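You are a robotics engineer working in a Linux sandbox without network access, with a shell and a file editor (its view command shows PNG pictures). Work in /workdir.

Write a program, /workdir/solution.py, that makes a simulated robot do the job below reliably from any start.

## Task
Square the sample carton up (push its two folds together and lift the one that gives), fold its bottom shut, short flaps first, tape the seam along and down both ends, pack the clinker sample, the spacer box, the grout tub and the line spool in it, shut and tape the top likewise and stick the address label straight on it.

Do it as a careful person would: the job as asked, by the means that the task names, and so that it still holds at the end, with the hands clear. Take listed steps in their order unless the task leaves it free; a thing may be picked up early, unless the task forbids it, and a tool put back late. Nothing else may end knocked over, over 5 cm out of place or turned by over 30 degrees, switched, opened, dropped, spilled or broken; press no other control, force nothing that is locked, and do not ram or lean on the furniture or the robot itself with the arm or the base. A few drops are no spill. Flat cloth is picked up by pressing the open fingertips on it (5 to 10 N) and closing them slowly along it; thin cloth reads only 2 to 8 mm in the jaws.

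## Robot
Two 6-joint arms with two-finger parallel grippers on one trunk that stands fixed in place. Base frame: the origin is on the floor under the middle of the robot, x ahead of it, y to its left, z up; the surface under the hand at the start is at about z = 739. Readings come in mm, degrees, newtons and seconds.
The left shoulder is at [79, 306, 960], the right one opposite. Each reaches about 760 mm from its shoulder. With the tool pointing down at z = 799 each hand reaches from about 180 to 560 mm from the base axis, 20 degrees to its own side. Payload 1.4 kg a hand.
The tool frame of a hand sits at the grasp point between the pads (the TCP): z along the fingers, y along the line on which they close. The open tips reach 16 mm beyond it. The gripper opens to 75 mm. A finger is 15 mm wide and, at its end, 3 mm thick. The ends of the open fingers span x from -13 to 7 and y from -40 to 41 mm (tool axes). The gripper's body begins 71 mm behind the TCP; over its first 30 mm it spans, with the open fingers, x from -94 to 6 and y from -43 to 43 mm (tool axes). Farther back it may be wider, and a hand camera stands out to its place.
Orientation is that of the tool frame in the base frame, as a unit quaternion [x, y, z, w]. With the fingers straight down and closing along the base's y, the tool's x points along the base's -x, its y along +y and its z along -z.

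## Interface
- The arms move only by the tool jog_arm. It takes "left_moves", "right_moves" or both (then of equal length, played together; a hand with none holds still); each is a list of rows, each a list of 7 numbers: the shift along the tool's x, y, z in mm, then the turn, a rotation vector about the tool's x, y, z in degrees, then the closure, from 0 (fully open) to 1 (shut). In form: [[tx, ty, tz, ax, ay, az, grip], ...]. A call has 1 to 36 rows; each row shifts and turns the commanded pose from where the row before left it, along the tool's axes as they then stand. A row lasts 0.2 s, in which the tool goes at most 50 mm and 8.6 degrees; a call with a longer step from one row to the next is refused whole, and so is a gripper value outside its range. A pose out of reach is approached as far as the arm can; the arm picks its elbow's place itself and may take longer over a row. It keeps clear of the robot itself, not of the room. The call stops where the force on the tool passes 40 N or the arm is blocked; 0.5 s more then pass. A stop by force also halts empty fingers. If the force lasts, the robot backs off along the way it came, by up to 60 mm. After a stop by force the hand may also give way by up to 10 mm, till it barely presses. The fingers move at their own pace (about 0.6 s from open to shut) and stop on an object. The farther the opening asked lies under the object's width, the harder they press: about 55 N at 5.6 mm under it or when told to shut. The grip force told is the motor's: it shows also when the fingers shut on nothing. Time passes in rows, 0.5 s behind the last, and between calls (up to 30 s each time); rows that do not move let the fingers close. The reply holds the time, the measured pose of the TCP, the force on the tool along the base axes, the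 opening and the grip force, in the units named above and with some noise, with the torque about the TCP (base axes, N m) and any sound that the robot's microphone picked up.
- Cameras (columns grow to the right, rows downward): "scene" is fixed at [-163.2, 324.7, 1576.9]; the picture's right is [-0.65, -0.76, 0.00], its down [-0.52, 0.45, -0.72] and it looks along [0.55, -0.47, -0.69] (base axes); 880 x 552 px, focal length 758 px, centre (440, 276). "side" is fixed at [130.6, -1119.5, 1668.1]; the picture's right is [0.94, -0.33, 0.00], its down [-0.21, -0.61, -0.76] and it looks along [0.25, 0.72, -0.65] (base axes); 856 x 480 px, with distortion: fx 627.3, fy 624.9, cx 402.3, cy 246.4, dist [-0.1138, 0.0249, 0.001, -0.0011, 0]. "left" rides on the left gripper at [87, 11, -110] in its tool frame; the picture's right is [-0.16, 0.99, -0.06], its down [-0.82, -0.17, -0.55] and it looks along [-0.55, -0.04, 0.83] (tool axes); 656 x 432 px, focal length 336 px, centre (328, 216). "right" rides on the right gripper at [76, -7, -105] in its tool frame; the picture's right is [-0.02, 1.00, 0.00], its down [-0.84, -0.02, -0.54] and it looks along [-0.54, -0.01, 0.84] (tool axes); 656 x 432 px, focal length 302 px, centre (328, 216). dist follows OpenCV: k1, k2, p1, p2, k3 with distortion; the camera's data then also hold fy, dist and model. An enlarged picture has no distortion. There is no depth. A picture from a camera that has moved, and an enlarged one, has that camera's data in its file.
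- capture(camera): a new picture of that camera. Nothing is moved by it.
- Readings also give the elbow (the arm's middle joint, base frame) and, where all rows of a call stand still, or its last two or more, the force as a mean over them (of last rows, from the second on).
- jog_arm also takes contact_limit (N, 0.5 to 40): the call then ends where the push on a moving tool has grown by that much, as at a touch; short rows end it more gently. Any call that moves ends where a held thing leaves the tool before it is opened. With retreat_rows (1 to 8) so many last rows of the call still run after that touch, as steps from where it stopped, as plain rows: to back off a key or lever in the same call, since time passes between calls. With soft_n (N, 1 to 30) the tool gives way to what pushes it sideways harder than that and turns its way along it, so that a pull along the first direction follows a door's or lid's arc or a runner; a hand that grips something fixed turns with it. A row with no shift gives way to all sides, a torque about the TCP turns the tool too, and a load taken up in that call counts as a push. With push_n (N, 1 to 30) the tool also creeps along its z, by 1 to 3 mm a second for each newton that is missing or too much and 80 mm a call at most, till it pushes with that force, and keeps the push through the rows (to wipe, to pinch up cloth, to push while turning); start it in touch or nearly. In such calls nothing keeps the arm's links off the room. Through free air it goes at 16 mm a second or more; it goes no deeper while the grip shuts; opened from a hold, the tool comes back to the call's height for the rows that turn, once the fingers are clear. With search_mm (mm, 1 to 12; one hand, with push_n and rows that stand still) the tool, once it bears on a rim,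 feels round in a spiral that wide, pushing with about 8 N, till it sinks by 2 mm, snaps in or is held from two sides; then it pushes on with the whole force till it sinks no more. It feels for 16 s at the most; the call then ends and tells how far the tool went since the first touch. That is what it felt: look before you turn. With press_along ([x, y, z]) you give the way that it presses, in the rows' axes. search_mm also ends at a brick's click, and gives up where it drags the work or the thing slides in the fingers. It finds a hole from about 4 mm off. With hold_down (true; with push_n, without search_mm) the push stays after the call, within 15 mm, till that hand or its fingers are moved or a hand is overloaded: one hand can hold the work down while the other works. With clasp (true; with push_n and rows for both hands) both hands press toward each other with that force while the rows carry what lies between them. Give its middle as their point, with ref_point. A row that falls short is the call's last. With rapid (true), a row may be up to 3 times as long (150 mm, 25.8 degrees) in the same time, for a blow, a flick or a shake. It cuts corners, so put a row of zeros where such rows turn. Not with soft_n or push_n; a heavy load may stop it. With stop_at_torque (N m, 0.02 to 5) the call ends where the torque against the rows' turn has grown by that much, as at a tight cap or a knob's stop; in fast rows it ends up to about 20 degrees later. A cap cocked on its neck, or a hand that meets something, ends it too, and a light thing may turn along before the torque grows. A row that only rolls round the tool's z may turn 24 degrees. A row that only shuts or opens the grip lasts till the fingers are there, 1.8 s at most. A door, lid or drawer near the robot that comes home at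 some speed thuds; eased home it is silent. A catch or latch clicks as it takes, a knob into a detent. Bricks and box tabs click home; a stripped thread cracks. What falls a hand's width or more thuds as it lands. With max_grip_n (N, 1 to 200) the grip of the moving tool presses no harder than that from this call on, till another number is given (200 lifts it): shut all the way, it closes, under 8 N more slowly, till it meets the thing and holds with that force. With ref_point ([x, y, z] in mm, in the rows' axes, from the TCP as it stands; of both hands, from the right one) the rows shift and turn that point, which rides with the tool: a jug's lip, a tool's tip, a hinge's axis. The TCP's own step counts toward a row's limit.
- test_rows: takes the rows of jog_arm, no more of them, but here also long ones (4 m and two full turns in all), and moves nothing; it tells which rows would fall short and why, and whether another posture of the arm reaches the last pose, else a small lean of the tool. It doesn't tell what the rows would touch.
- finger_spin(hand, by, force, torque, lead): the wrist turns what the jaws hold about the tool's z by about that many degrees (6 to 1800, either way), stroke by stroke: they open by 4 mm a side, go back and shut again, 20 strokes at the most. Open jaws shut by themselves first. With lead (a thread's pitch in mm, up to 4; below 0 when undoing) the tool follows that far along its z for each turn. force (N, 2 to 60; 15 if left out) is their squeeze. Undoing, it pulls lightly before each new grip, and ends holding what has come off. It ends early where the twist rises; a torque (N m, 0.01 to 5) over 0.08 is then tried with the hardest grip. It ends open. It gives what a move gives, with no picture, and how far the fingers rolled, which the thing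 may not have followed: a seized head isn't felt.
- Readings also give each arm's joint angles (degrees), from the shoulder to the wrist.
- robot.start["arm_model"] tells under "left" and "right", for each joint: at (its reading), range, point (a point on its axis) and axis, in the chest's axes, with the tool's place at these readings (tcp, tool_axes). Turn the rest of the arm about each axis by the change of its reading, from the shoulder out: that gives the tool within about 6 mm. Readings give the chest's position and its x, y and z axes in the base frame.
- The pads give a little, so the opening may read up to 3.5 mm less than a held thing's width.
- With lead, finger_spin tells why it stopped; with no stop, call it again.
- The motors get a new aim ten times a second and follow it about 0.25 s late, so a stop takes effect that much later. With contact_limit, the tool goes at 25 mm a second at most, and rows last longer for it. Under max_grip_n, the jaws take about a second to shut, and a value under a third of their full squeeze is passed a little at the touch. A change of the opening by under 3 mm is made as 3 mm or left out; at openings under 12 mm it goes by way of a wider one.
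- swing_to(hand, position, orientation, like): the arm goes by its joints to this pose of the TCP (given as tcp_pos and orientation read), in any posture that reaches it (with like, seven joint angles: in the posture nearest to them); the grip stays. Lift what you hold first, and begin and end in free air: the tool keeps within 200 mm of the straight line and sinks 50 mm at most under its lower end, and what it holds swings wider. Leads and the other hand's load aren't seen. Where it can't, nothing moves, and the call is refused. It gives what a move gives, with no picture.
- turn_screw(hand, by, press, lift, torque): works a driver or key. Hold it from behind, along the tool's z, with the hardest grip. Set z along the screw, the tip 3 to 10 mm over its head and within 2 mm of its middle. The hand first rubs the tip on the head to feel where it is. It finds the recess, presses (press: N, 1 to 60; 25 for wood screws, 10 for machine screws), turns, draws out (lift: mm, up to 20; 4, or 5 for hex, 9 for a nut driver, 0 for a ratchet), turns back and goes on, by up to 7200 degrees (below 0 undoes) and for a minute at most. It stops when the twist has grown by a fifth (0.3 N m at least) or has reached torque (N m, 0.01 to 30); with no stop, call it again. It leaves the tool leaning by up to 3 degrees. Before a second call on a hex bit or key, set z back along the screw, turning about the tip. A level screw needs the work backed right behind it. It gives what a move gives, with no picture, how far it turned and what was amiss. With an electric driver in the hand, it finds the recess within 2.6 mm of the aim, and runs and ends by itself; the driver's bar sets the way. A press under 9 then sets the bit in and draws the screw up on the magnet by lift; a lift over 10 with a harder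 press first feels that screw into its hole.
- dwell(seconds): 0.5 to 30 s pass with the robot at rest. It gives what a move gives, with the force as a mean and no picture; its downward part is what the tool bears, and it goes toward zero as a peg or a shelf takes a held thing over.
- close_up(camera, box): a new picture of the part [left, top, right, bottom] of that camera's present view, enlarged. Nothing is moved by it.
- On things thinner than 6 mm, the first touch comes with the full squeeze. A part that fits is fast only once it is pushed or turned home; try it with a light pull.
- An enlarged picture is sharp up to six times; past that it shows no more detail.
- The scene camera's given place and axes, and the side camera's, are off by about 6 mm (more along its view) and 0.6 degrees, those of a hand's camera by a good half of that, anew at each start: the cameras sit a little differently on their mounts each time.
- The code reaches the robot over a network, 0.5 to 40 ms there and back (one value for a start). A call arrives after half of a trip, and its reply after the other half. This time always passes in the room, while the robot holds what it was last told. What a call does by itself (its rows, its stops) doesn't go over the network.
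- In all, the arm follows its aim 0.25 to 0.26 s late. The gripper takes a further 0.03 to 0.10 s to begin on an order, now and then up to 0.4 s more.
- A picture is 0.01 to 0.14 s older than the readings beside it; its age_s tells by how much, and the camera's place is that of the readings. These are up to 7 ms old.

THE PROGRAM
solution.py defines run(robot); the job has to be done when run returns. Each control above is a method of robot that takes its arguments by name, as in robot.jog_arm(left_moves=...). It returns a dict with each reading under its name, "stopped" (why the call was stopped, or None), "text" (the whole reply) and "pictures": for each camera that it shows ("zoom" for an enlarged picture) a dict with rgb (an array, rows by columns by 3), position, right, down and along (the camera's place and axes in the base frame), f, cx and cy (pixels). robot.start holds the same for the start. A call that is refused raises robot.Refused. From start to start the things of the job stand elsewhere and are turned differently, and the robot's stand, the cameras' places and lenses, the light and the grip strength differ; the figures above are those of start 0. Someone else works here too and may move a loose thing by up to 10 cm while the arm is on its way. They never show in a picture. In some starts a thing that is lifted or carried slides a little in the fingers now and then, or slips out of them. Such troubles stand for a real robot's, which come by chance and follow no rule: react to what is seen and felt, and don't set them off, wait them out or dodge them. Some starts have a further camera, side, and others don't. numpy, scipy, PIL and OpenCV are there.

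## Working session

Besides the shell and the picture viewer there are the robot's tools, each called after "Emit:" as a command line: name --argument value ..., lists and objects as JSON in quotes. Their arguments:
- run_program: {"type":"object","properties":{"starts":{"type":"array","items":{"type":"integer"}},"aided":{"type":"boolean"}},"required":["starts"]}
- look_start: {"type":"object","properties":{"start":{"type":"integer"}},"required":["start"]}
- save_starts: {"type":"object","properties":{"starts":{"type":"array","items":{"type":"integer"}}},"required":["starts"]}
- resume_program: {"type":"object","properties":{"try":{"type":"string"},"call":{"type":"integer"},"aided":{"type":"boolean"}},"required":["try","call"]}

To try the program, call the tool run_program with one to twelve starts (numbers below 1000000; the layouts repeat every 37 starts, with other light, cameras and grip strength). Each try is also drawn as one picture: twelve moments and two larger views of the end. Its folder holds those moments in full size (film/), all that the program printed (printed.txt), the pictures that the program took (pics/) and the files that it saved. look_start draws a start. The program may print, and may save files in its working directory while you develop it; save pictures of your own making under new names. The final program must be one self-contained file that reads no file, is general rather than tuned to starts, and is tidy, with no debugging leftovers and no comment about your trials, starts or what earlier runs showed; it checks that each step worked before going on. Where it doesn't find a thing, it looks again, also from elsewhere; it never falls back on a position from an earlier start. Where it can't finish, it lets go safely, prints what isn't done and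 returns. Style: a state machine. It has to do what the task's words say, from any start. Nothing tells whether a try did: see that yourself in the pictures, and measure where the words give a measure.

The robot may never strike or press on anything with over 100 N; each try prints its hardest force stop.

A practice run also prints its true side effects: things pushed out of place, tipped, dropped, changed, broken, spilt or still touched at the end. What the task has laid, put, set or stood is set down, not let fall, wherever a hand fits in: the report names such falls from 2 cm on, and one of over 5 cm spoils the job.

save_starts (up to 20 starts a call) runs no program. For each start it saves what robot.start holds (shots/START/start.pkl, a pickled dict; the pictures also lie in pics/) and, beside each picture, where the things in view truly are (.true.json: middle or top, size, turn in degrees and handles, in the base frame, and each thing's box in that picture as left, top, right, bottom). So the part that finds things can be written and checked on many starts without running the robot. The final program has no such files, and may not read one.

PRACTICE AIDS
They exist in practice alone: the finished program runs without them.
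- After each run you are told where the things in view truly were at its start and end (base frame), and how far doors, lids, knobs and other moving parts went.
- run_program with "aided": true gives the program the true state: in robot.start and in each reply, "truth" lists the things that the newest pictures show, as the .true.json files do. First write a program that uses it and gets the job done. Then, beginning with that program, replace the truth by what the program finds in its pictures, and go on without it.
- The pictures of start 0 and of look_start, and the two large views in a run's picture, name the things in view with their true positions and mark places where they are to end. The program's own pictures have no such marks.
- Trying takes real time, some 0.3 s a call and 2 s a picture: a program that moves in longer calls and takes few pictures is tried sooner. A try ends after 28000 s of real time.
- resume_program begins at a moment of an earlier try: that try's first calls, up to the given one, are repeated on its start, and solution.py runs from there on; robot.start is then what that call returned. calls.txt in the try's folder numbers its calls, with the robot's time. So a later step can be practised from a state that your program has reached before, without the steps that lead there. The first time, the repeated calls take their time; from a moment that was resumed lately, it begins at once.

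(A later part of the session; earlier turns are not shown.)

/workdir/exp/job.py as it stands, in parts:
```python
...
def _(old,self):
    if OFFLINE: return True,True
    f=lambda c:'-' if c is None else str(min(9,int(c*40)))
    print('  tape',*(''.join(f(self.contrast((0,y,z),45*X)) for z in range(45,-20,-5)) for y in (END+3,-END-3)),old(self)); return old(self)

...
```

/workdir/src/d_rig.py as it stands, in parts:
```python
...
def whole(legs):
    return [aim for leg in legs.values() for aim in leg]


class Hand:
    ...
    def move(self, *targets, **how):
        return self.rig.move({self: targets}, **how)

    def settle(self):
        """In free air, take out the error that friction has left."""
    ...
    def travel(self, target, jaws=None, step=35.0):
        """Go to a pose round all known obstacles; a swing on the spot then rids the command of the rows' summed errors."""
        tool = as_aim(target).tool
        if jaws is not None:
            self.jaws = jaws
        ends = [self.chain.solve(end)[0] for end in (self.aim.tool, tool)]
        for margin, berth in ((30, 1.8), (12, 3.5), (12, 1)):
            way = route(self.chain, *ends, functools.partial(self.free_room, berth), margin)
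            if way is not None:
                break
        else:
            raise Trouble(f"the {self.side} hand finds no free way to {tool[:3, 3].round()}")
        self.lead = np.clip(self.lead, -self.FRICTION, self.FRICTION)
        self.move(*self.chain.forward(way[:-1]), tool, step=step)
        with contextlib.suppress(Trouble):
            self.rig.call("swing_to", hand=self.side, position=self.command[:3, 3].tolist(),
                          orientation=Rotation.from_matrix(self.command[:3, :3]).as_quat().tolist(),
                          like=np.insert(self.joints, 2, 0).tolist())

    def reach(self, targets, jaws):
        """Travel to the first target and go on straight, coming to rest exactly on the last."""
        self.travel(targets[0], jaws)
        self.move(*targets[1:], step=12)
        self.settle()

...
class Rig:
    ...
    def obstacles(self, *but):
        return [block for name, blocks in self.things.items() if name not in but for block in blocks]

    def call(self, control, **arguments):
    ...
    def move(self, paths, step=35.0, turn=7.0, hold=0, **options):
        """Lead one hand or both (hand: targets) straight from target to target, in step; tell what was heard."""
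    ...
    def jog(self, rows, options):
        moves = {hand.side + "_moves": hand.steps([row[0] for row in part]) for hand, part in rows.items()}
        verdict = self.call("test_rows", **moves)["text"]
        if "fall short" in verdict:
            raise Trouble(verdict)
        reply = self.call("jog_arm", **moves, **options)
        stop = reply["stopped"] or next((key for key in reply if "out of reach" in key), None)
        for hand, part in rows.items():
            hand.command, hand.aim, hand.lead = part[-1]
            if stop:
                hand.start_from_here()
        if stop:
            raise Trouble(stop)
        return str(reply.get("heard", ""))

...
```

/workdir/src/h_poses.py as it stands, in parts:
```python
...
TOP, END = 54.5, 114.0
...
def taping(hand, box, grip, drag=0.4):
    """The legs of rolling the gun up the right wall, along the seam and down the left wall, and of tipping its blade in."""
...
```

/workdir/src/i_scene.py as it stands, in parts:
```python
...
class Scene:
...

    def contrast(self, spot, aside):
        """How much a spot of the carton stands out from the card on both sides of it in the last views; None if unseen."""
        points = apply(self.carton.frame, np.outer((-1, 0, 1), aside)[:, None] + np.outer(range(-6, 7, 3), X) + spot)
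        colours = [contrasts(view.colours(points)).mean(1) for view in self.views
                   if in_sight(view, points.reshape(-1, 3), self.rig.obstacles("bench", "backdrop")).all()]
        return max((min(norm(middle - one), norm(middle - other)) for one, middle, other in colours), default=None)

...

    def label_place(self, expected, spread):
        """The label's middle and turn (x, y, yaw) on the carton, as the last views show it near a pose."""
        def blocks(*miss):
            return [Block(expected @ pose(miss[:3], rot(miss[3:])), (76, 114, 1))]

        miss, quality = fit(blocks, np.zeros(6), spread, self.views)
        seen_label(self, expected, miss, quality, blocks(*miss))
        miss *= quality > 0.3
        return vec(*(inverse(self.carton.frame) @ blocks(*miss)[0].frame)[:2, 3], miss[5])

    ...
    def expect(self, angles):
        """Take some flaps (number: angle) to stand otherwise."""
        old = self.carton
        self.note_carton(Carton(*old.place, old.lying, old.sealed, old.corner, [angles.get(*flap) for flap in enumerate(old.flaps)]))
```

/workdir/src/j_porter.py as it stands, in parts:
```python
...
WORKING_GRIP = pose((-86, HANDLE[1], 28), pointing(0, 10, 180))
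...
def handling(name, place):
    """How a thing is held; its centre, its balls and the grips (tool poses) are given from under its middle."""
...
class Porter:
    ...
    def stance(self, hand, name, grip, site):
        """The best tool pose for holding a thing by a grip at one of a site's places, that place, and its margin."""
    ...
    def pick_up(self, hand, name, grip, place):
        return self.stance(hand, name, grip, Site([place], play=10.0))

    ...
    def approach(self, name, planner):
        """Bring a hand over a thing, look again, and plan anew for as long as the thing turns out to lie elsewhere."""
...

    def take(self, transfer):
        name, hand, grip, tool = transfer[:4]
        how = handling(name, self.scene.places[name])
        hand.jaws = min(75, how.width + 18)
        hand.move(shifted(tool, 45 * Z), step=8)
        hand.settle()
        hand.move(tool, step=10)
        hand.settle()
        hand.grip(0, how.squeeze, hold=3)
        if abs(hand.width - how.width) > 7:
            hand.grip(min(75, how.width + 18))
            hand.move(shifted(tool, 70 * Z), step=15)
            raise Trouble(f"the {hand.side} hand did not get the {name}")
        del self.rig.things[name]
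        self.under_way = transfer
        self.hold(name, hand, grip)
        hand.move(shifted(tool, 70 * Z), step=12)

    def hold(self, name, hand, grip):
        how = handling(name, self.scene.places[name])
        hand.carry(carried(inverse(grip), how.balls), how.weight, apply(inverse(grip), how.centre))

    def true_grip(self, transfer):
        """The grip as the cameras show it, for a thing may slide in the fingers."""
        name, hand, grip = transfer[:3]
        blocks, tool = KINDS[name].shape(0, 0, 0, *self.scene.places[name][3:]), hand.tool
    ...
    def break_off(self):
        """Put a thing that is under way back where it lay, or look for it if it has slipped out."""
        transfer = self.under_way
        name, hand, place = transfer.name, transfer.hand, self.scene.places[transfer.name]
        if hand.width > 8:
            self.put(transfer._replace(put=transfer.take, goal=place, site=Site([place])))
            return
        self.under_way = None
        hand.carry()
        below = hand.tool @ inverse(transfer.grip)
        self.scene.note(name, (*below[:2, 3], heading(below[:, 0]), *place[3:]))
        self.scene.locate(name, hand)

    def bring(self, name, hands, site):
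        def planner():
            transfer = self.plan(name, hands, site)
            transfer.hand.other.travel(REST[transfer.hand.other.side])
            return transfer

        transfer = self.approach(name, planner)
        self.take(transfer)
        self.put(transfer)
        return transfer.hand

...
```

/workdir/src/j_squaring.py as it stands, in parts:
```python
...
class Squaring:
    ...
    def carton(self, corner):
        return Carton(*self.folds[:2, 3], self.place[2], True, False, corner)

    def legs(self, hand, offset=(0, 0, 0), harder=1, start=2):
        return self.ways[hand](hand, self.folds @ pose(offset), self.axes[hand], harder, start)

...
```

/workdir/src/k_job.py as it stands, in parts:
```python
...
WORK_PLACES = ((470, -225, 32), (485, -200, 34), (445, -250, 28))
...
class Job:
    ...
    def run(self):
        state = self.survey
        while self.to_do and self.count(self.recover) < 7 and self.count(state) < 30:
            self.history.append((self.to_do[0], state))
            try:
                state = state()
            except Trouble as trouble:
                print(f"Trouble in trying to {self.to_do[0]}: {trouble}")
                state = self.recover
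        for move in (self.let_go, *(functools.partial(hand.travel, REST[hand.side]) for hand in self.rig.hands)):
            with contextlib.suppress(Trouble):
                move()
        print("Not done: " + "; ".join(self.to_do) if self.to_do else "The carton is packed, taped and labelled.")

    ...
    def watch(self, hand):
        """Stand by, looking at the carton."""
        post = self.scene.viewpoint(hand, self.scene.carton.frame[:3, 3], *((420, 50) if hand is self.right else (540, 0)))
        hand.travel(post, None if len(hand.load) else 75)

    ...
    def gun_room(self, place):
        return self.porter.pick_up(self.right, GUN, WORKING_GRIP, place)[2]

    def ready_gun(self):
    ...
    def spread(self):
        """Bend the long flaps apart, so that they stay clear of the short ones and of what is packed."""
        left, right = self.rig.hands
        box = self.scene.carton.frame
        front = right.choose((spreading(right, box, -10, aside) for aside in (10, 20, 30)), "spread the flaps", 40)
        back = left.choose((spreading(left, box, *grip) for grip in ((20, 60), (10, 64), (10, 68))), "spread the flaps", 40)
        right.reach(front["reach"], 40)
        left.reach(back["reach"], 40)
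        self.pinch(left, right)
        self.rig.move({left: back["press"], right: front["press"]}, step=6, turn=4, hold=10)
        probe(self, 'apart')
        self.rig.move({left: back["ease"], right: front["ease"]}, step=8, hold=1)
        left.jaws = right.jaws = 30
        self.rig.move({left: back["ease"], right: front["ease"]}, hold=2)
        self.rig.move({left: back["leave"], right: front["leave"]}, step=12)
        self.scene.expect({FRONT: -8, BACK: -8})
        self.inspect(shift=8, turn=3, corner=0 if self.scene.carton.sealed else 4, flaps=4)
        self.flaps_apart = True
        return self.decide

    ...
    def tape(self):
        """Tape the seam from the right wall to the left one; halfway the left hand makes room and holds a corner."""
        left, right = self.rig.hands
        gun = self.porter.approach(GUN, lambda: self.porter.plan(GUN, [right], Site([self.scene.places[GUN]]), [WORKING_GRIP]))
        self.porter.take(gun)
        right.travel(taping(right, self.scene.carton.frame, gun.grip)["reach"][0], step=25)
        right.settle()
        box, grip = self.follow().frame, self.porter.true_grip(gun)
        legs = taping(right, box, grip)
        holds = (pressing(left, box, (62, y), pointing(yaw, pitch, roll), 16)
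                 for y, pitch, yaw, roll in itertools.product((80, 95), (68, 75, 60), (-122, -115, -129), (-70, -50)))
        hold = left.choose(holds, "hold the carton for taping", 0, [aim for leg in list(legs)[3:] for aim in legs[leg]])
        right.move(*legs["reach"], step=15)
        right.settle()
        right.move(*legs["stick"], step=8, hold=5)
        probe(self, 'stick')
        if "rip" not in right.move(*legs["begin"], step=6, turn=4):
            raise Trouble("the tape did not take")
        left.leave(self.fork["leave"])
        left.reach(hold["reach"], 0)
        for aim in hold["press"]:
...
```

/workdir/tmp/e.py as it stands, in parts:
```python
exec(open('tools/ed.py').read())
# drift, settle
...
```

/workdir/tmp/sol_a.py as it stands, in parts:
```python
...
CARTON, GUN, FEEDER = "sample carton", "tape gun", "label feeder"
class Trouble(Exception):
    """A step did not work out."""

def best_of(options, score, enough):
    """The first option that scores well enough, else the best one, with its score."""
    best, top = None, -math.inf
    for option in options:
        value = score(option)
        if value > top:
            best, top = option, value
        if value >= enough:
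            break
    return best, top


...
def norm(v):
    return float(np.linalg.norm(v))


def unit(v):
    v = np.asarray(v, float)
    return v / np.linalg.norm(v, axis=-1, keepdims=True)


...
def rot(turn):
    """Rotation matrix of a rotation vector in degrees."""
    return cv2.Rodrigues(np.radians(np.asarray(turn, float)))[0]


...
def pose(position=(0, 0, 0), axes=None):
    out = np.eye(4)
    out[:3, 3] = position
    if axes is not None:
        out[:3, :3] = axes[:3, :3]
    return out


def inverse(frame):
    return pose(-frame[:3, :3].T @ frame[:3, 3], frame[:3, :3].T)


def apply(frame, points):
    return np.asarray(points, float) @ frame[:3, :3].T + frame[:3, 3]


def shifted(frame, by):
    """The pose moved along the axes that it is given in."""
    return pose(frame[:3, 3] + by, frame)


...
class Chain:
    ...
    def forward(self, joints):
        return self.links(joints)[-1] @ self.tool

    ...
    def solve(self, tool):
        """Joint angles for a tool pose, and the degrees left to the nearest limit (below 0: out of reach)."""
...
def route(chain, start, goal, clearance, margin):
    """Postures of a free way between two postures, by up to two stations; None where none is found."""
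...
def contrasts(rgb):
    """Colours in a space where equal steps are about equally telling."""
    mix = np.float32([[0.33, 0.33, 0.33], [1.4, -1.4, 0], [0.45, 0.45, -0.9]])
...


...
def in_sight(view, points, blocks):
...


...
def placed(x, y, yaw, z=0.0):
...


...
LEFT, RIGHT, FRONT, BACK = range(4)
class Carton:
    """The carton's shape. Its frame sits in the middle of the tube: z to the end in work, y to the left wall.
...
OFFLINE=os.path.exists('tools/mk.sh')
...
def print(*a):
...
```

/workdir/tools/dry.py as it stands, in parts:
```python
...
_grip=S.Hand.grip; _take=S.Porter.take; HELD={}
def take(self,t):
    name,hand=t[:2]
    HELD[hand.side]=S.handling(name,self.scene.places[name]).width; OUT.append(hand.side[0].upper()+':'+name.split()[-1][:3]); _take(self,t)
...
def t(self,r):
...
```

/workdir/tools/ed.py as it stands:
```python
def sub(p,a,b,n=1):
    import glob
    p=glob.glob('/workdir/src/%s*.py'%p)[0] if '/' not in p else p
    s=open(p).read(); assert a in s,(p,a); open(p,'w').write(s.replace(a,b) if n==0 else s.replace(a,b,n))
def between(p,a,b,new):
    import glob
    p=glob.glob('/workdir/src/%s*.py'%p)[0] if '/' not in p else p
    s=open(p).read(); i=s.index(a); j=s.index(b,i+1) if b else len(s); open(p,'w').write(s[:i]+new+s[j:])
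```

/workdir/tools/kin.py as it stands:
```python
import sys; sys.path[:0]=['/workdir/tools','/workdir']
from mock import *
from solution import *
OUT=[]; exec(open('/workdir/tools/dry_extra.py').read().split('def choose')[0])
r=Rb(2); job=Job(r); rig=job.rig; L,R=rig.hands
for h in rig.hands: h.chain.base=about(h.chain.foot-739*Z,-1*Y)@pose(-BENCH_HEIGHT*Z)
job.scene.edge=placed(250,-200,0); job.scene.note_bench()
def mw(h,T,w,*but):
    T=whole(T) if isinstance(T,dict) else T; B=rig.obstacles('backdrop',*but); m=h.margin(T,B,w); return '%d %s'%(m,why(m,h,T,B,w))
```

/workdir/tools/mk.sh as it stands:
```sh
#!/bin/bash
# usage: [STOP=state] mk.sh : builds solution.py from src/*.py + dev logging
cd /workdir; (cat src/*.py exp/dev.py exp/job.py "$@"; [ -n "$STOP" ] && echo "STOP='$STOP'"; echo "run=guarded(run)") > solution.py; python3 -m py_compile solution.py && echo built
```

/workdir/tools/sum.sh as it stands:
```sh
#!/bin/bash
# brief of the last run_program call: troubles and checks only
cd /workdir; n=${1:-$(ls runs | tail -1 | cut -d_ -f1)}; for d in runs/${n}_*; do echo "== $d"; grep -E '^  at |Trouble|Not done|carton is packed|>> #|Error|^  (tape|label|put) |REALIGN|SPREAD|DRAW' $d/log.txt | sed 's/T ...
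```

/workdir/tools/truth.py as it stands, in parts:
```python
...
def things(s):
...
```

```bash
cd /workdir && cat > tmp/e1.py <<'EOF'
exec(open('tools/ed.py').read())
sub('a_b','''def best_of(''','''class Hindrance(Trouble):
    """The robot would not get through some rows, so they were not begun."""


def best_of(''')
sub('d_r','raise Trouble(verdict)','raise Hindrance(verdict)')
between('d_r','        ends = [self.chain.solve(end)','        with contextlib.suppress(Trouble):\n            self.rig.call("swing_to"','''        self.lead = np.clip(self.lead, -self.FRICTION, self.FRICTION)
        for margin, berth in ((30, 1.8), (30, 3), (12, 3.5), (12, 7), (12, 1)):
            ends = (self.chain.solve(end)[0] for end in (self.aim.tool, tool))
            way = route(self.chain, *ends, functools.partial(self.free_room, berth), margin)
            if way is not None:
                with contextlib.suppress(Hindrance):
                    self.move(*self.chain.forward(way[:-1]), tool, step=step)
                    break
        else:
            raise Trouble(f"the {self.side} hand finds no free way to {tool[:3, 3].round()}")
''')
sub('k_j','''        right.reach(front["reach"], 40)
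        left.reach(back["reach"], 40)
''','''        left.reach(back["reach"], 40)
        right.reach(front["reach"], 40)
''')
sub('k_j','''        self.scene.expect({FRONT: -8, BACK: -8})
''','''        self.scene.expect({FRONT: -8, BACK: -8})
        self.watch(right)
''')
between('j_p','    def take(','    def hold(','''    def take(self, transfer):
        """Lift a thing and return the transfer as it then stands: leaning fingers may hold it level, by two opposite edges."""
        name, hand, grip, tool = transfer[:4]
        how, slant = handling(name, self.scene.places[name]), abs(tool[2, 1])
        hand.jaws = opening = min(75, how.width + 18 + 30 * slant)
        hand.move(shifted(tool, 45 * Z), step=8)
        hand.settle()
        hand.move(tool, step=10)
        hand.settle()
        hand.grip(0, how.squeeze, hold=3)
        if not -7 < hand.width - how.width < 7 + 20 * slant:
            hand.grip(opening)
            hand.move(shifted(tool, 70 * Z), step=15)
            raise Trouble(f"the {hand.side} hand did not get the {name}")
        if hand.width - how.width > 5:
            grip = inverse(placed(*self.scene.places[name][:3])) @ tool
            put, goal, _ = self.stance(hand, name, grip, transfer.site)
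            transfer = transfer._replace(grip=grip, put=put, goal=goal)
        del self.rig.things[name]
        self.under_way = transfer
        self.hold(name, hand, grip)
        hand.move(shifted(tool, 70 * Z), step=12)
        return transfer

''')
sub('j_p','''        transfer = self.approach(name, planner)
        self.take(transfer)
''','''        transfer = self.take(self.approach(name, planner))
''')
sub('j_p','if hand.width > 8:','if hand.width > handling(name, place).width - 8:')
sub('k_j','''        self.porter.take(gun)
''','''        gun = self.porter.take(gun)
''')
sub('k_j','''        return self.porter.pick_up(self.right, GUN, WORKING_GRIP, place)[2]
''','''        """How well the gun can be taken up for work from a place; a leaning hand counts against it."""
        tool, _, room = self.porter.pick_up(self.right, GUN, WORKING_GRIP, place)
        return room - 40 * abs(tool[2, 1])
''')
between('i_s','    def contrast(','    def label_place(','''    def contrast(self, spot, aside, outward):
        """How much a spot of the carton stands out from the card beside it in the last views that face it; None if unseen."""
        points = apply(self.carton.frame, np.outer((-1, 0, 1), aside)[:, None] + np.outer(range(-6, 7, 3), X) + spot)
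        colours = [contrasts(view.colours(points)).mean(1) for view in self.views
                   if unit(apply(inverse(self.carton.frame), view.frame[:3, 3]) - spot) @ outward > (0.05 if outward[2] else 0.5)
                   and in_sight(view, points.reshape(-1, 3), self.rig.obstacles("bench", "backdrop")).all()]
        return max((min(norm(middle - one), norm(middle - other)) for one, middle, other in colours), default=None)

    def covered(self, spots, aside, outward=Z):
        """For each of the spots that is in sight, whether something other than card shows there."""
        return [value > 0.075 for value in (self.contrast(spot, aside, outward) for spot in spots) if value is not None]

    def tape_shows(self):
        """Whether the last views show tape along the seam, and whether on each end wall, as far as that is in sight."""
        top = self.covered([(0, y, TOP + 2) for y in range(-90, 91, 30)], 45 * X)
        ends = (self.covered([(0, way * (END + 3), z) for z in (24, 30)], 45 * X, way * Y) for way in (1, -1))
        return 2 * sum(top) > len(top), *(any(end) or not end for end in ends)

    def label_shows(self):
        return any(self.covered([(x, y, TOP + 2) for x in (-40, -55) for y in (-20, 0, 20)], 85 * Y))

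''')
sub('exp/job.py',"self.contrast((0,y,z),45*X)","self.contrast((0,y,z),45*X,np.sign(y)*Y)")
sub('exp/job.py',"    if OFFLINE: return True,True\n","    if OFFLINE: return True,True\n    if sys._getframe(2).f_code.co_name=='read_flaps': return old(self)\n")
EOF
python3 tmp/e1.py; tools/mk.sh; cat > tools/gp.py <<'EOF'
exec(open('/workdir/tools/kin.py').read())
for W in WORK_PLACES:
  for s in (0,1):
    c=Carton(*W,False,s); o=[]
    for a in (-8,-4,0,4,8):
        T=whole(taping(R,c.frame,WORKING_GRIP@pose(axes=rot(a*Y)))); S=[R.chain.solve(t.tool)[1] for t in T]; o.append('%d#%d'%(min(S),np.argmin(S)))
    builtins.print(W,s,o)
EOF
python3 tools/gp.py; grep -h "slip tape" runs/08[5-9]*/log.txt | awk '{print $8}' | sort | uniq -c | tr '\n' ' '; (timeout 1500 python3 -u tools/dry.py > tmp/dry.txt 2>&1 &)
```

```text
built
(470, -225, 32) 0 ['22#0', '21#0', '21#0', '3#0', '-28#0']
(470, -225, 32) 1 ['1#16', '9#16', '17#16', '21#0', '13#0']
(485, -200, 34) 0 ['24#0', '23#0', '17#0', '-14#0', '-34#0']
(485, -200, 34) 1 ['4#16', '11#16', '18#16', '22#0', '5#0']
(445, -250, 28) 0 ['20#19', '20#0', '19#0', '20#0', '0#0']
(445, -250, 28) 1 ['1#16', '9#16', '17#19', '20#0', '21#0']
      3 -1      13 0       9 1       1 3       1 4       1 6 
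```

```bash
cd /workdir && sleep 5; python3 - <<'EOF'
exec(open('tools/ed.py').read())
sub('k_j','right.move(*legs["reach"], step=15)','right.move(legs["reach"][-1], step=15)')
EOF
tools/mk.sh
```

```text
built
```

Emit:
run_program --starts '[7,10,0,2,9,11]' --aided true

```text
start 7: the program ran to its end; ended at 494 s after 463 calls; force stops 0; side effects: none; picture: runs/090_start7/film.png
truly, at the start (base frame, mm): sample carton middle [446.0, -208.0, 750.0], turned -85.0 degrees; clinker sample middle [425.0, -16.0, 761.0], turned 24.0 degrees; sample carton inside top [402.0, -211.0, 832.0], turned -85.0 degrees; spacer box middle [412.0, 145.0, 766.0], turned -28.0 degrees; grout tub middle [379.0, 54.0, 769.0], turned 20.0 degrees; line spool middle [340.0, 284.0, 765.0], turned 153.0 degrees; address label middle [592.0, 49.0, 823.0], turned -83.0 degrees; sample carton left bottom flap middle [357.0, -185.0, 757.0], turned to 0.0 degrees (shut 90.0, open 0.0); sample carton front bottom flap middle [355.0, -215.0, 750.0], turned to 0.0 degrees (shut 90.0, open 0.0); sample carton left wall middle [444.0, -178.0, 757.0], turned to 2.0 degrees (shut 90.0, open 0.0); sample carton back bottom flap middle [368.0, -374.0, 760.0], turned to 0.0 degrees (shut 90.0, open 0.0); sample carton right bottom flap middle [374.0, -404.0, 753.0], turned to -0.0 degrees (shut 90.0, open 0.0); sample carton back wall middle [459.0, -367.0, 760.0], turned to 178.0 degrees (shut 90.0, open 0.0); sample carton left top flap middle [531.0, -171.0, 757.0], turned to 0.0 degrees (shut 90.0, open 0.0); sample carton front top flap middle [537.0, -200.0, 750.0], turned to 0.0 degrees (shut 90.0, open 0.0); sample carton right wall middle [461.0, -397.0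, 753.0], turned to 2.0 degrees (shut 90.0, open 0.0)
truly, at the end (base frame, mm): sample carton middle [378.0, -272.0, 880.0], turned -62.0 degrees; clinker sample middle [472.0, 32.0, 761.0], turned -120.0 degrees; sample carton inside top [450.0, -234.0, 924.0], turned -62.0 degrees; spacer box middle [412.0, 145.0, 766.0], turned -28.0 degrees; grout tub middle [379.0, 54.0, 769.0], turned 20.0 degrees; line spool middle [340.0, 284.0, 765.0], turned 153.0 degrees; address label middle [592.0, 49.0, 823.0], turned -83.0 degrees; sample carton front bottom flap middle [373.0, -275.0, 971.0], turned to -8.3 degrees (shut 90.0, open 0.0); sample carton front top flap middle [379.0, -272.0, 788.0], turned to 1.2 degrees (shut 90.0, open 0.0); sample carton right bottom flap middle [508.0, -343.0, 967.0], turned to -0.0 degrees (shut 90.0, open 0.0); sample carton right wall middle [508.0, -343.0, 880.0], turned to 81.5 degrees (shut 90.0, open 0.0); crayon pack middle [528.0, 286.0, 759.0], turned 39.0 degrees; sample carton right top flap middle [508.0, -343.0, 792.0], turned to 0.1 degrees (shut 90.0, open 0.0); sample carton left bottom flap middle [403.0, -146.0, 967.0], turned to 0.0 degrees (shut 90.0, open 0.0); sample carton left wall middle [403.0, -146.0, 880.0], turned to 81.5 degrees (shut 90.0, open 0.0); sample carton back bottom flap middle [537.0, -213.0, 971.0], turned to -7.8 degrees (shut 90.0, open 0.0)
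truly, parts that move: sample carton left bottom flap turns from 90 (shut) to 0 (open) degrees: 0 at the start, 0 to 0 on the way, 0 at the end; sample carton front bottom flap turns from 90 (shut) to 0 (open) degrees: 0 at the start, -21.8 to 0 on the way, -8.3 at the end; sample carton left wall turns from 90 (shut) to 0 (open) degrees: 2 at the start, 2 to 135 on the way, 81.5 at the end; sample carton back bottom flap turns from 90 (shut) to 0 (open) degrees: 0 at the start, -20.3 to 8.5 on the way, -7.8 at the end; sample carton right bottom flap turns from 90 (shut) to 0 (open) degrees: -0 at the start, -0 to -0 on the way, -0 at the end; sample carton back wall turns from 90 (shut) to 0 (open) degrees: 178 at the start, 45 to 178 on the way, 98.5 at the end; sample carton left top flap turns from 90 (shut) to 0 (open) degrees: 0 at the start, 0 to 0 on the way, -0 at the end; sample carton front top flap turns from 90 (shut) to 0 (open) degrees: 0 at the start, 0 to 1.5 on the way, 1.2 at the end

start 10: the program ran to its end; ended at 1960 s after 1682 calls; force stops 0; side effects: none; picture: runs/090_start10/film.png
truly, at the start (base frame, mm): sample carton middle [472.0, -97.0, 751.0], turned -98.0 degrees; clinker sample middle [367.0, 250.0, 763.0], turned -42.0 degrees; sample carton inside top [428.0, -92.0, 833.0], turned -98.0 degrees; spacer box middle [301.0, 75.0, 766.0], turned 179.0 degrees; grout tub middle [533.0, 246.0, 770.0], turned 175.0 degrees; line spool middle [276.0, 165.0, 768.0], turned 136.0 degrees; address label middle [497.0, 136.0, 825.0], turned -85.0 degrees; sample carton left bottom flap middle [390.0, -56.0, 758.0], turned to 0.0 degrees (shut 90.0, open 0.0); sample carton front bottom flap middle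 [382.0, -85.0, 751.0], turned to 0.0 degrees (shut 90.0, open 0.0); sample carton back bottom flap middle [361.0, -244.0, 761.0], turned to 0.0 degrees (shut 90.0, open 0.0); sample carton left wall middle [476.0, -67.0, 758.0], turned to 2.0 degrees (shut 90.0, open 0.0); sample carton right bottom flap middle [361.0, -274.0, 754.0], turned to -0.0 degrees (shut 90.0, open 0.0); label feeder middle [523.0, 138.0, 787.0], turned -85.0 degrees; sample carton back wall middle [451.0, -256.0, 761.0], turned to 178.0 degrees (shut 90.0, open 0.0); crayon pack middle [472.0, 350.0, 761.0], turned 11.0 degrees; sample carton right wall middle [447.0, -286.0, 754.0], turned to 2.0 degrees (shut 90.0, open 0.0)
truly, at the end (base frame, mm): sample carton middle [538.0, -181.0, 802.0], turned -59.0 degrees; clinker sample middle [435.0, -218.0, 770.0], turned 117.0 degrees; sample carton inside top [468.0, -223.0, 757.0], turned -59.0 degrees; spacer box middle [505.0, -207.0, 773.0], turned -60.0 degrees; grout tub middle [496.0, -293.0, 777.0], turned -107.0 degrees; line spool middle [462.0, -140.0, 775.0], turned -114.0 degrees; address label middle [435.0, -239.0, 855.0], turned -149.0 degrees; crayon pack middle [472.0, 350.0, 761.0], turned 11.0 degrees; red tape gun middle [448.0, -519.0, 779.0], turned -40.0 degrees; sample carton back wall middle [397.0, -263.0, 802.0], turned to 89.2 degrees (shut 90.0, open 0.0); sample carton back top flap middle [432.0, -242.0, 853.0], turned to 90.2 degrees (shut 90.0, open 0.0); spare tape roll middle [449.0, -688.0, 774.0], turned -89.0 degrees; sample carton right top flap middle [505.0, -283.0, 849.0], turned to 89.9 degrees (shut 90.0, open 0.0); sample carton back bottom flap middle [432.0, -242.0, 751.0], turned to 90.0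 degrees (shut 90.0, open 0.0); sample carton right wall middle [525.0, -318.0, 802.0], turned to 90.8 degrees (shut 90.0, open 0.0); label feeder middle [523.0, 138.0, 787.0], turned -85.0 degrees
truly, parts that move: sample carton left bottom flap turns from 90 (shut) to 0 (open) degrees: 0 at the start, 0 to 127.1 on the way, 89.7 at the end; sample carton front bottom flap turns from 90 (shut) to 0 (open) degrees: 0 at the start, -21.6 to 90.3 on the way, 90 at the end; sample carton back bottom flap turns from 90 (shut) to 0 (open) degrees: 0 at the start, -20.5 to 90.3 on the way, 90 at the end; sample carton left wall turns from 90 (shut) to 0 (open) degrees: 2 at the start, 2 to 135 on the way, 90.8 at the end; sample carton right bottom flap turns from 90 (shut) to 0 (open) degrees: -0 at the start, -1 to 125.8 on the way, 89.7 at the end; sample carton back wall turns from 90 (shut) to 0 (open) degrees: 178 at the start, 45 to 178 on the way, 89.2 at the end; sample carton right wall turns from 90 (shut) to 0 (open) degrees: 2 at the start, 2 to 135 on the way, 90.8 at the end; sample carton right top flap turns from 90 (shut) to 0 (open) degrees: -0 at the start, -0.4 to 119.4 on the way, 89.9 at the end

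start 0: the program ran to its end; ended at 1630 s after 1441 calls; force stops 0; side effects: none; picture: runs/090_start0/film.png
truly, at the start (base frame, mm): sample carton middle [371.0, -266.0, 741.0], turned -67.0 degrees; clinker sample middle [297.0, 3.0, 752.0], turned -118.0 degrees; sample carton inside top [330.0, -283.0, 823.0], turned -67.0 degrees; spacer box middle [438.0, -25.0, 756.0], turned 131.0 degrees; grout tub middle [436.0, 98.0, 757.0], turned 67.0 degrees; line spool middle [345.0, 128.0, 758.0], turned 23.0 degrees; address label middle [547.0, 17.0, 815.0], turned -89.0 degrees; sample carton left bottom flap middle [279.0, -272.0, 748.0], turned to 0.0 degrees (shut 90.0, open 0.0); sample carton front bottom flap middle [287.0, -301.0, 741.0], turned to 0.0 degrees (shut 90.0, open 0.0); sample carton left wall middle [359.0, -238.0, 748.0], turned to 2.0 degrees (shut 90.0, open 0.0); sample carton left top flap middle [440.0, -205.0, 748.0], turned to 0.0 degrees (shut 90.0, open 0.0); sample carton front top flap middle [455.0, -231.0, 741.0], turned to 0.0 degrees (shut 90.0, open 0.0); sample carton back bottom flap middle [348.0, -449.0, 751.0], turned to 0.0 degrees (shut 90.0, open 0.0); sample carton back wall middle [432.0, -414.0, 751.0], turned to 178.0 degrees (shut 90.0, open 0.0); sample carton right bottom flap middle [363.0, -475.0, 744.0], turned to -0.0 degrees (shut 90.0, open 0.0); crayon pack middle [484.0, 227.0, 750.0], turned -27.0 degrees
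truly, at the end (base frame, mm): sample carton middle [547.0, -190.0, 792.0], turned -59.0 degrees; clinker sample middle [439.0, -222.0, 759.0], turned -60.0 degrees; sample carton inside top [477.0, -232.0, 747.0], turned -59.0 degrees; spacer box middle [513.0, -215.0, 761.0], turned 120.0 degrees; line spool middle [468.0, -145.0, 765.0], turned 113.0 degrees; address label middle [440.0, -251.0, 845.0], turned -150.0 degrees; crayon pack middle [484.0, 227.0, 750.0], turned -27.0 degrees; sample carton back wall middle [404.0, -269.0, 792.0], turned to 87.8 degrees (shut 90.0, open 0.0); sample carton back top flap middle [438.0, -248.0, 842.0], turned to 90.2 degrees (shut 90.0, open 0.0); red tape gun middle [503.0, -610.0, 768.0], turned 51.0 degrees; sample carton right top flap middle [513.0, -290.0, 839.0], turned to 89.9 degrees (shut 90.0, open 0.0); sample carton back bottom flap middle [438.0, -248.0, 741.0], turned to 90.0 degrees (shut 90.0, open 0.0); sample carton right wall middle [533.0, -325.0, 792.0], turned to 92.2 degrees (shut 90.0, open 0.0); sample carton left top flap middle [437.0, -170.0, 839.0], turned to 89.9 degrees (shut 90.0, open 0.0); sample carton right bottom flap middle [513.0, -290.0, 745.0], turned to 89.7 degrees (shut 90.0, open 0.0); sample carton front top flap middle [512.0, -211.0, 842.0], turned to 90.2 degrees (shut 90.0, open 0.0)
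truly, parts that move: sample carton left bottom flap turns from 90 (shut) to 0 (open) degrees: 0 at the start, -0.6 to 127.9 on the way, 89.7 at the end; sample carton front bottom flap turns from 90 (shut) to 0 (open) degrees: 0 at the start, -21.3 to 90.3 on the way, 90 at the end; sample carton left wall turns from 90 (shut) to 0 (open) degrees: 2 at the start, 2 to 135 on the way, 92.2 at the end; sample carton left top flap turns from 90 (shut) to 0 (open) degrees: 0 at the start, -1.2 to 122.9 on the way, 89.9 at the end; sample carton front top flap turns from 90 (shut) to 0 (open) degrees: 0 at the start, -20.4 to 90.3 on the way, 90.2 at the end; sample carton back bottom flap turns from 90 (shut) to 0 (open) degrees: 0 at the start, -20.5 to 90.3 on the way, 90 at the end; sample carton back wall turns from 90 (shut) to 0 (open) degrees: 178 at the start, 45 to 178 on the way, 87.8 at the end; sample carton right bottom flap turns from 90 (shut) to 0 (open) degrees: -0 at the start, -0.4 to 126 on the way, 89.7 at the end

start 2: the program ran to its end; ended at 897 s after 815 calls; force stops 0; side effects: none; picture: runs/090_start2/film.png
truly, at the start (base frame, mm): sample carton middle [464.0, -227.0, 736.0], turned -54.0 degrees; clinker sample middle [412.0, -7.0, 747.0], turned -177.0 degrees; sample carton inside top [428.0, -253.0, 818.0], turned -54.0 degrees; spacer box middle [496.0, 95.0, 751.0], turned -67.0 degrees; grout tub middle [356.0, 69.0, 754.0], turned 119.0 degrees; line spool middle [510.0, -17.0, 753.0], turned 60.0 degrees; address label middle [612.0, 21.0, 809.0], turned -78.0 degrees; sample carton left bottom flap middle [375.0, -254.0, 743.0], turned to 0.0 degrees (shut 90.0, open 0.0); sample carton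 front bottom flap middle [390.0, -281.0, 736.0], turned to 0.0 degrees (shut 90.0, open 0.0); sample carton left wall middle [446.0, -203.0, 743.0], turned to 2.0 degrees (shut 90.0, open 0.0); sample carton left top flap middle [517.0, -151.0, 743.0], turned to 0.0 degrees (shut 90.0, open 0.0); sample carton back bottom flap middle [484.0, -410.0, 746.0], turned to 0.0 degrees (shut 90.0, open 0.0); sample carton front top flap middle [538.0, -173.0, 736.0], turned to 0.0 degrees (shut 90.0, open 0.0); sample carton back wall middle [558.0, -356.0, 746.0], turned to 178.0 degrees (shut 90.0, open 0.0); sample carton right bottom flap middle [505.0, -432.0, 739.0], turned to -0.0 degrees (shut 90.0, open 0.0); sample carton back top flap middle [632.0, -303.0, 746.0], turned to 0.0 degrees (shut 90.0, open 0.0)
truly, at the end (base frame, mm): sample carton middle [379.0, -287.0, 866.0], turned -62.0 degrees; clinker sample middle [412.0, -7.0, 747.0], turned -177.0 degrees; sample carton inside top [451.0, -248.0, 910.0], turned -62.0 degrees; spacer box middle [496.0, 95.0, 751.0], turned -67.0 degrees; grout tub middle [356.0, 69.0, 754.0], turned 119.0 degrees; line spool middle [384.0, 142.0, 753.0], turned 75.0 degrees; address label middle [612.0, 21.0, 809.0], turned -78.0 degrees; sample carton front bottom flap middle [415.0, -268.0, 916.0], turned to 90.2 degrees (shut 90.0, open 0.0); sample carton front top flap middle [380.0, -286.0, 774.0], turned to 1.9 degrees (shut 90.0, open 0.0); sample carton right bottom flap middle [481.0, -309.0, 913.0], turned to 90.0 degrees (shut 90.0, open 0.0); sample carton right wall middle [502.0, -344.0, 866.0], turned to 92.3 degrees (shut 90.0, open 0.0); sample carton right top flap middle [502.0, -344.0, 778.0],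 turned to -0.0 degrees (shut 90.0, open 0.0); sample carton left bottom flap middle [417.0, -182.0, 913.0], turned to 90.0 degrees (shut 90.0, open 0.0); crayon pack middle [550.0, 256.0, 745.0], turned -22.0 degrees; sample carton back bottom flap middle [484.0, -223.0, 916.0], turned to 90.3 degrees (shut 90.0, open 0.0); red tape gun middle [520.0, -593.0, 763.0], turned 33.0 degrees
truly, parts that move: sample carton left bottom flap turns from 90 (shut) to 0 (open) degrees: 0 at the start, 0 to 123.9 on the way, 90 at the end; sample carton front bottom flap turns from 90 (shut) to 0 (open) degrees: 0 at the start, -21.6 to 90.3 on the way, 90.2 at the end; sample carton left wall turns from 90 (shut) to 0 (open) degrees: 2 at the start, 2 to 135 on the way, 92.3 at the end; sample carton left top flap turns from 90 (shut) to 0 (open) degrees: 0 at the start, 0 to 0 on the way, 0 at the end; sample carton back bottom flap turns from 90 (shut) to 0 (open) degrees: 0 at the start, -20.3 to 90.3 on the way, 90.3 at the end; sample carton front top flap turns from 90 (shut) to 0 (open) degrees: 0 at the start, 0 to 2.3 on the way, 1.9 at the end; sample carton back wall turns from 90 (shut) to 0 (open) degrees: 178 at the start, 45 to 178 on the way, 87.7 at the end; sample carton right bottom flap turns from 90 (shut) to 0 (open) degrees: -0 at the start, -1.6 to 123.3 on the way, 90 at the end

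start 9: the program ran to its end; ended at 2292 s after 1990 calls; force stops 0; side effects: none; picture: runs/090_start9/film.png
truly, at the start (base frame, mm): sample carton middle [509.0, -81.0, 732.0], turned -82.0 degrees; clinker sample middle [296.0, 51.0, 744.0], turned -109.0 degrees; sample carton inside top [464.0, -86.0, 814.0], turned -82.0 degrees; spacer box middle [412.0, 55.0, 747.0], turned 90.0 degrees; grout tub middle [392.0, 218.0, 750.0], turned -121.0 degrees; line spool middle [292.0, 308.0, 748.0], turned -2.0 degrees; address label middle [529.0, 172.0, 806.0], turned -83.0 degrees; label feeder middle [555.0, 175.0, 768.0], turned -83.0 degrees; crayon pack middle [464.0, 387.0, 742.0], turned -23.0 degrees; sample carton left bottom flap middle [418.0, -62.0, 739.0], turned to 0.0 degrees (shut 90.0, open 0.0); sample carton front bottom flap middle [418.0, -93.0, 732.0], turned to 0.0 degrees (shut 90.0, open 0.0); sample carton back bottom flap middle [439.0, -251.0, 742.0], turned to 0.0 degrees (shut 90.0, open 0.0); sample carton right bottom flap middle [447.0, -280.0, 735.0], turned to -0.0 degrees (shut 90.0, open 0.0); sample carton left wall middle [505.0, -51.0, 739.0], turned to 2.0 degrees (shut 90.0, open 0.0); sample carton back wall middle [530.0, -239.0, 742.0], turned to 178.0 degrees (shut 90.0, open 0.0); sample carton right wall middle [534.0, -269.0, 735.0], turned to 2.0 degrees (shut 90.0, open 0.0)
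truly, at the end (base frame, mm): sample carton middle [545.0, -188.0, 783.0], turned -57.0 degrees; clinker sample middle [442.0, -218.0, 750.0], turned -59.0 degrees; sample carton inside top [477.0, -232.0, 738.0], turned -57.0 degrees; spacer box middle [517.0, -218.0, 753.0], turned 122.0 degrees; line spool middle [465.0, -144.0, 756.0], turned -118.0 degrees; address label middle [439.0, -252.0, 836.0], turned -149.0 degrees; crayon pack middle [464.0, 387.0, 742.0], turned -23.0 degrees; sample carton back wall middle [404.0, -271.0, 783.0], turned to 87.8 degrees (shut 90.0, open 0.0); sample carton back top flap middle [439.0, -249.0, 834.0], turned to 90.2 degrees (shut 90.0, open 0.0); sample carton right top flap middle [515.0, -288.0, 830.0], turned to 89.9 degrees (shut 90.0, open 0.0); sample carton back bottom flap middle [439.0, -249.0, 732.0], turned to 90.0 degrees (shut 90.0, open 0.0); red tape gun middle [542.0, -448.0, 760.0], turned 48.0 degrees; spare tape roll middle [524.0, -654.0, 754.0], turned -47.0 degrees; sample carton right wall middle [535.0, -323.0, 783.0], turned to 92.2 degrees (shut 90.0, open 0.0); label feeder middle [555.0, 175.0, 768.0], turned -83.0 degrees; sample carton left top flap middle [435.0, -170.0, 830.0], turned to 89.9 degrees (shut 90.0, open 0.0)
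truly, parts that move: sample carton left bottom flap turns from 90 (shut) to 0 (open) degrees: 0 at the start, -0.6 to 127.3 on the way, 89.7 at the end; sample carton front bottom flap turns from 90 (shut) to 0 (open) degrees: 0 at the start, -21.5 to 90.3 on the way, 90 at the end; sample carton back bottom flap turns from 90 (shut) to 0 (open) degrees: 0 at the start, -20.6 to 90.3 on the way, 90 at the end; sample carton right bottom flap turns from 90 (shut) to 0 (open) degrees: -0 at the start, -0 to 125.9 on the way, 89.7 at the end; sample carton left wall turns from 90 (shut) to 0 (open) degrees: 2 at the start, 2 to 135 on the way, 92.2 at the end; sample carton back wall turns from 90 (shut) to 0 (open) degrees: 178 at the start, 45 to 178 on the way, 87.8 at the end; sample carton right wall turns from 90 (shut) to 0 (open) degrees: 2 at the start, 2 to 135 on the way, 92.2 at the end; sample carton left top flap turns from 90 (shut) to 0 (open) degrees: 0 at the start, -0.6 to 122.8 on the way, 89.9 at the end

start 11: the program ran to its end; ended at 692 s after 589 calls; force stops 0; side effects: none; picture: runs/090_start11/film.png
truly, at the start (base frame, mm): clinker sample middle [379.0, -92.0, 761.0], turned 147.0 degrees; sample carton inside top [438.0, -308.0, 832.0], turned -115.0 degrees; spacer box middle [494.0, -112.0, 766.0], turned -123.0 degrees; grout tub middle [387.0, 4.0, 768.0], turned 99.0 degrees; line spool middle [494.0, -2.0, 767.0], turned 144.0 degrees; address label middle [598.0, -109.0, 824.0], turned -98.0 degrees; sample carton left bottom flap middle [412.0, -263.0, 757.0], turned to 0.0 degrees (shut 90.0, open 0.0); sample carton front bottom flap middle [396.0, -288.0, 751.0], turned to 0.0 degrees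 (shut 90.0, open 0.0); sample carton back bottom flap middle [327.0, -433.0, 760.0], turned to 0.0 degrees (shut 90.0, open 0.0); sample carton left wall middle [491.0, -300.0, 757.0], turned to 2.0 degrees (shut 90.0, open 0.0); sample carton back wall middle [410.0, -472.0, 760.0], turned to 178.0 degrees (shut 90.0, open 0.0); sample carton left top flap middle [570.0, -337.0, 757.0], turned to 0.0 degrees (shut 90.0, open 0.0); sample carton front top flap middle [561.0, -366.0, 751.0], turned to 0.0 degrees (shut 90.0, open 0.0); sample carton back top flap middle [492.0, -511.0, 760.0], turned to 0.0 degrees (shut 90.0, open 0.0); label feeder middle [624.0, -113.0, 786.0], turned -98.0 degrees; crayon pack middle [567.0, 119.0, 759.0], turned -28.0 degrees
truly, at the end (base frame, mm): sample carton middle [360.0, -283.0, 880.0], turned -62.0 degrees; clinker sample middle [373.0, 95.0, 761.0], turned -150.0 degrees; sample carton inside top [432.0, -244.0, 925.0], turned -62.0 degrees; spacer box middle [463.0, 66.0, 766.0], turned -150.0 degrees; grout tub middle [387.0, 4.0, 768.0], turned 99.0 degrees; line spool middle [494.0, -2.0, 767.0], turned 144.0 degrees; address label middle [598.0, -109.0, 824.0], turned -98.0 degrees; sample carton front bottom flap middle [355.0, -285.0, 971.0], turned to -8.1 degrees (shut 90.0, open 0.0); sample carton front top flap middle [361.0, -282.0, 789.0], turned to 0.8 degrees (shut 90.0, open 0.0); sample carton right bottom flap middle [488.0, -349.0, 968.0], turned to -0.0 degrees (shut 90.0, open 0.0); sample carton right wall middle [488.0, -349.0, 880.0], turned to 84.8 degrees (shut 90.0, open 0.0); sample carton right top flap middle [488.0, -349.0, 793.0], turned to -0.0 degrees (shut 90.0, open 0.0); sample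 carton left bottom flap middle [383.0, -152.0, 968.0], turned to 0.4 degrees (shut 90.0, open 0.0); sample carton left wall middle [383.0, -152.0, 880.0], turned to 84.8 degrees (shut 90.0, open 0.0); sample carton back bottom flap middle [516.0, -216.0, 971.0], turned to -7.9 degrees (shut 90.0, open 0.0); sample carton back wall middle [511.0, -218.0, 880.0], turned to 95.2 degrees (shut 90.0, open 0.0)
truly, parts that move: sample carton left bottom flap turns from 90 (shut) to 0 (open) degrees: 0 at the start, 0 to 0.4 on the way, 0.4 at the end; sample carton front bottom flap turns from 90 (shut) to 0 (open) degrees: 0 at the start, -21.5 to 0.1 on the way, -8.1 at the end; sample carton back bottom flap turns from 90 (shut) to 0 (open) degrees: 0 at the start, -20.7 to 6.3 on the way, -7.9 at the end; sample carton left wall turns from 90 (shut) to 0 (open) degrees: 2 at the start, 2 to 135 on the way, 84.8 at the end; sample carton back wall turns from 90 (shut) to 0 (open) degrees: 178 at the start, 45 to 178 on the way, 95.2 at the end; sample carton left top flap turns from 90 (shut) to 0 (open) degrees: 0 at the start, 0 to 0.9 on the way, 0.9 at the end; sample carton front top flap turns from 90 (shut) to 0 (open) degrees: 0 at the start, 0 to 0.8 on the way, 0.8 at the end; sample carton back top flap turns from 90 (shut) to 0 (open) degrees: 0 at the start, 0 to 0.7 on the way, 0.7 at the end
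```

```bash
cd /workdir && tools/sum.sh; grep -c . tmp/dry.txt; grep -E "FAIL|Error" tmp/dry.txt | cut -c1-300
```

```text
== runs/090_start0
 183 DRAW 327 SPREAD 404 REALIGN  tape 9999999999200 ------------- (True, True, True)
 752 REALIGN 780 SPREAD  grout m10 (-14 -75 -28) 67  line m8 (35 76 -28) -7  clinker m1 (-30 25 -34) -1  spacer m1 (42 -8 -32) -1 1066 REALIGN  tape 9999999999999 ------------- (True, True, True)
  label (0 0 3 1 0 0) q0.58 true (0 0 -1) 0 tilt 40
  label (-3 5 0 0 0 -2) q0.54 true (-1 1 -4) 0 tilt 0
The carton is packed, taped and labelled.
== runs/090_start10
 142 DRAW 286 REALIGN 314 SPREAD 426 REALIGN   >> # 669 the left forearm leant on something, up to 5 N 
   >> # 672 the left forearm leant on something, up to 6 N 
   >> # 675 the left forearm leant on something, up to 7 N 
   >> # 678 the left forearm leant on something, up to 7 N 
   >> # 680 the left forearm leant on something, up to 7 N 
  tape 1111111110100 ------------- (True, False, True)
  at tape
! shut and tape the bottom: the tape does not lie along the seam and down both ends
  tape 9999999999210 ------------- (True, True, True)
 961 SPREAD  grout m10 (-12 -74 -28) -47  line m7 (36 74 -30) -55  clinker m1 (-25 23 -34) 0  spacer m2 (42 -4 -32) -2  tape 9999999999999 ------------- (True, True, True)
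  label (-3 0 3 0 0 1) q0.56 true (-2 0 -1) 0 tilt 39
  label (0 0 0 0 0 0) q0.43 true (-3 1 -5) 0 tilt 0
The carton is packed, taped and labelled.
== runs/090_start11
 220 DRAW 368 SPREAD  at ready_gun>shift_gun>bring>put>travel>jog
! shut and tape the bottom: stopped in row 3 (right hand): the held thing left the tool; the commanded pose is now the measured one
  at ready_gun>shift_gun>bring>approach
! shut and tape the bottom: no hand can get at the tape gun
  at ready_gun>shift_gun>bring>approach
! shut and tape the bottom: no hand can get at the tape gun
  at ready_gun>shift_gun>bring>approach
! shut and tape the bottom: no hand can get at the tape gun
  at ready_gun>shift_gun>bring>approach
! shut and tape the bottom: no hand can get at the tape gun
  at ready_gun>shift_gun>bring>approach
! shut and tape the bottom: no hand can get at the tape gun
  at ready_gun>shift_gun>bring>approach
! shut and tape the bottom: no hand can get at the tape gun
Not done: shut and tape the bottom; pack the grout tub; pack the line spool; pack the clinker sample; pack the spacer box; shut and tape the top; stick the label on; put 
== runs/090_start2
 140 DRAW 330 SPREAD  tape 9999999999701 ------------- (True, True, True)
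  at tip_over>reach>travel
! pack the grout tub: the left hand finds no free way to [ 293. -194.  213.]
  at tip_over>reach>travel
! pack the grout tub: the left hand finds no free way to [ 293. -195.  213.]
  at tip_over>reach>travel
! pack the grout tub: the left hand finds no free way to [ 294. -194.  213.]
  at tip_over>reach>travel
! pack the grout tub: the left hand finds no free way to [ 294. -195.  213.]
  at tip_over>reach>jog
! pack the grout tub: left hand would fall short: row 3 (row 3: the arm would meet the other arm; short by 5.0 mm and 0.0 degrees; no clear posture reaches the last pose 
  at recover>let_go>back_off>jog
! pack the grout tub: left hand would fall short: row 3, 4, 5, 6, 7 (row 3: the arm would meet the other arm; short by 6.0 mm and 0.0 degrees; no clear posture reaches th
  at recover>let_go>back_off>jog
! pack the grout tub: left hand would fall short: row 3, 4, 5, 6, 7 (row 3: the arm would meet the other arm; short by 7.0 mm and 0.0 degrees; no clear posture reaches th
  at recover>let_go>back_off>jog
! pack the grout tub: left hand would fall short: row 3, 4, 5, 6, 7 (row 3: the arm would meet the other arm; short by 6.0 mm and 0.0 degrees; no clear posture reaches th
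Not done: pack the grout tub; pack the line spool; pack the clinker sample; pack the spacer box; shut and tape the top; stick the label on; put the tape gun back
== runs/090_start7
 290 SPREAD  at ready_gun>shift_gun
! shut and tape the bottom: there is no room for the tape gun
  at ready_gun>shift_gun
! shut and tape the bottom: there is no room for the tape gun
  at ready_gun>shift_gun
! shut and tape the bottom: there is no room for the tape gun
  at ready_gun>shift_gun
! shut and tape the bottom: there is no room for the tape gun
  at ready_gun>shift_gun
! shut and tape the bottom: there is no room for the tape gun
  at ready_gun>shift_gun
! shut and tape the bottom: there is no room for the tape gun
  at ready_gun>shift_gun
! shut and tape the bottom: there is no room for the tape gun
Not done: shut and tape the bottom; pack the grout tub; pack the line spool; pack the clinker sample; pack the spacer box; shut and tape the top; stick the label on; put 
== runs/090_start9
  at square
! square the carton up: a fingertip slid off its fold
 298 DRAW  at square
! square the carton up: a fingertip slid off its fold
 395 DRAW  at square
! square the carton up: a fingertip slid off its fold
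  at square
! square the carton up: a fingertip slid off its fold
 555 DRAW  at square
! square the carton up: a fingertip slid off its fold
 772 SPREAD 849 REALIGN  tape 9999999999301 ------------- (True, True, True)
 1186 SPREAD  at pack>bring>take
! pack the grout tub: the right hand did not get the grout tub
 1275 REALIGN  grout m8 (-9 -72 -28) -15  line m6 (34 77 -30) -59  clinker m0 (-29 24 -34) 0 1505 REALIGN   >> # 1564 the right forearm leant on something, up to 4 N 
  spacer m0 (43 -7 -32) -1 1646 REALIGN  tape 9999999999999 ------------- (True, True, True)
  label (1 -1 3 2 0 2) q0.64 true (2 -1 -3) 0 tilt 40
  label (-5 -2 0 0 0 -2) q0.59 true (-2 1 -5) -1 tilt 0
The carton is packed, taped and labelled.
52
0 n79 14s W2 (54 26 -23) sq 0/35/-24 0/16/-24 FAIL ready_gun>shift_gun: there is no room for the tape gun
AttributeError: 'NoneType' object has no attribute 'name'
AttributeError: 'NoneType' object has no attribute 'name'
```

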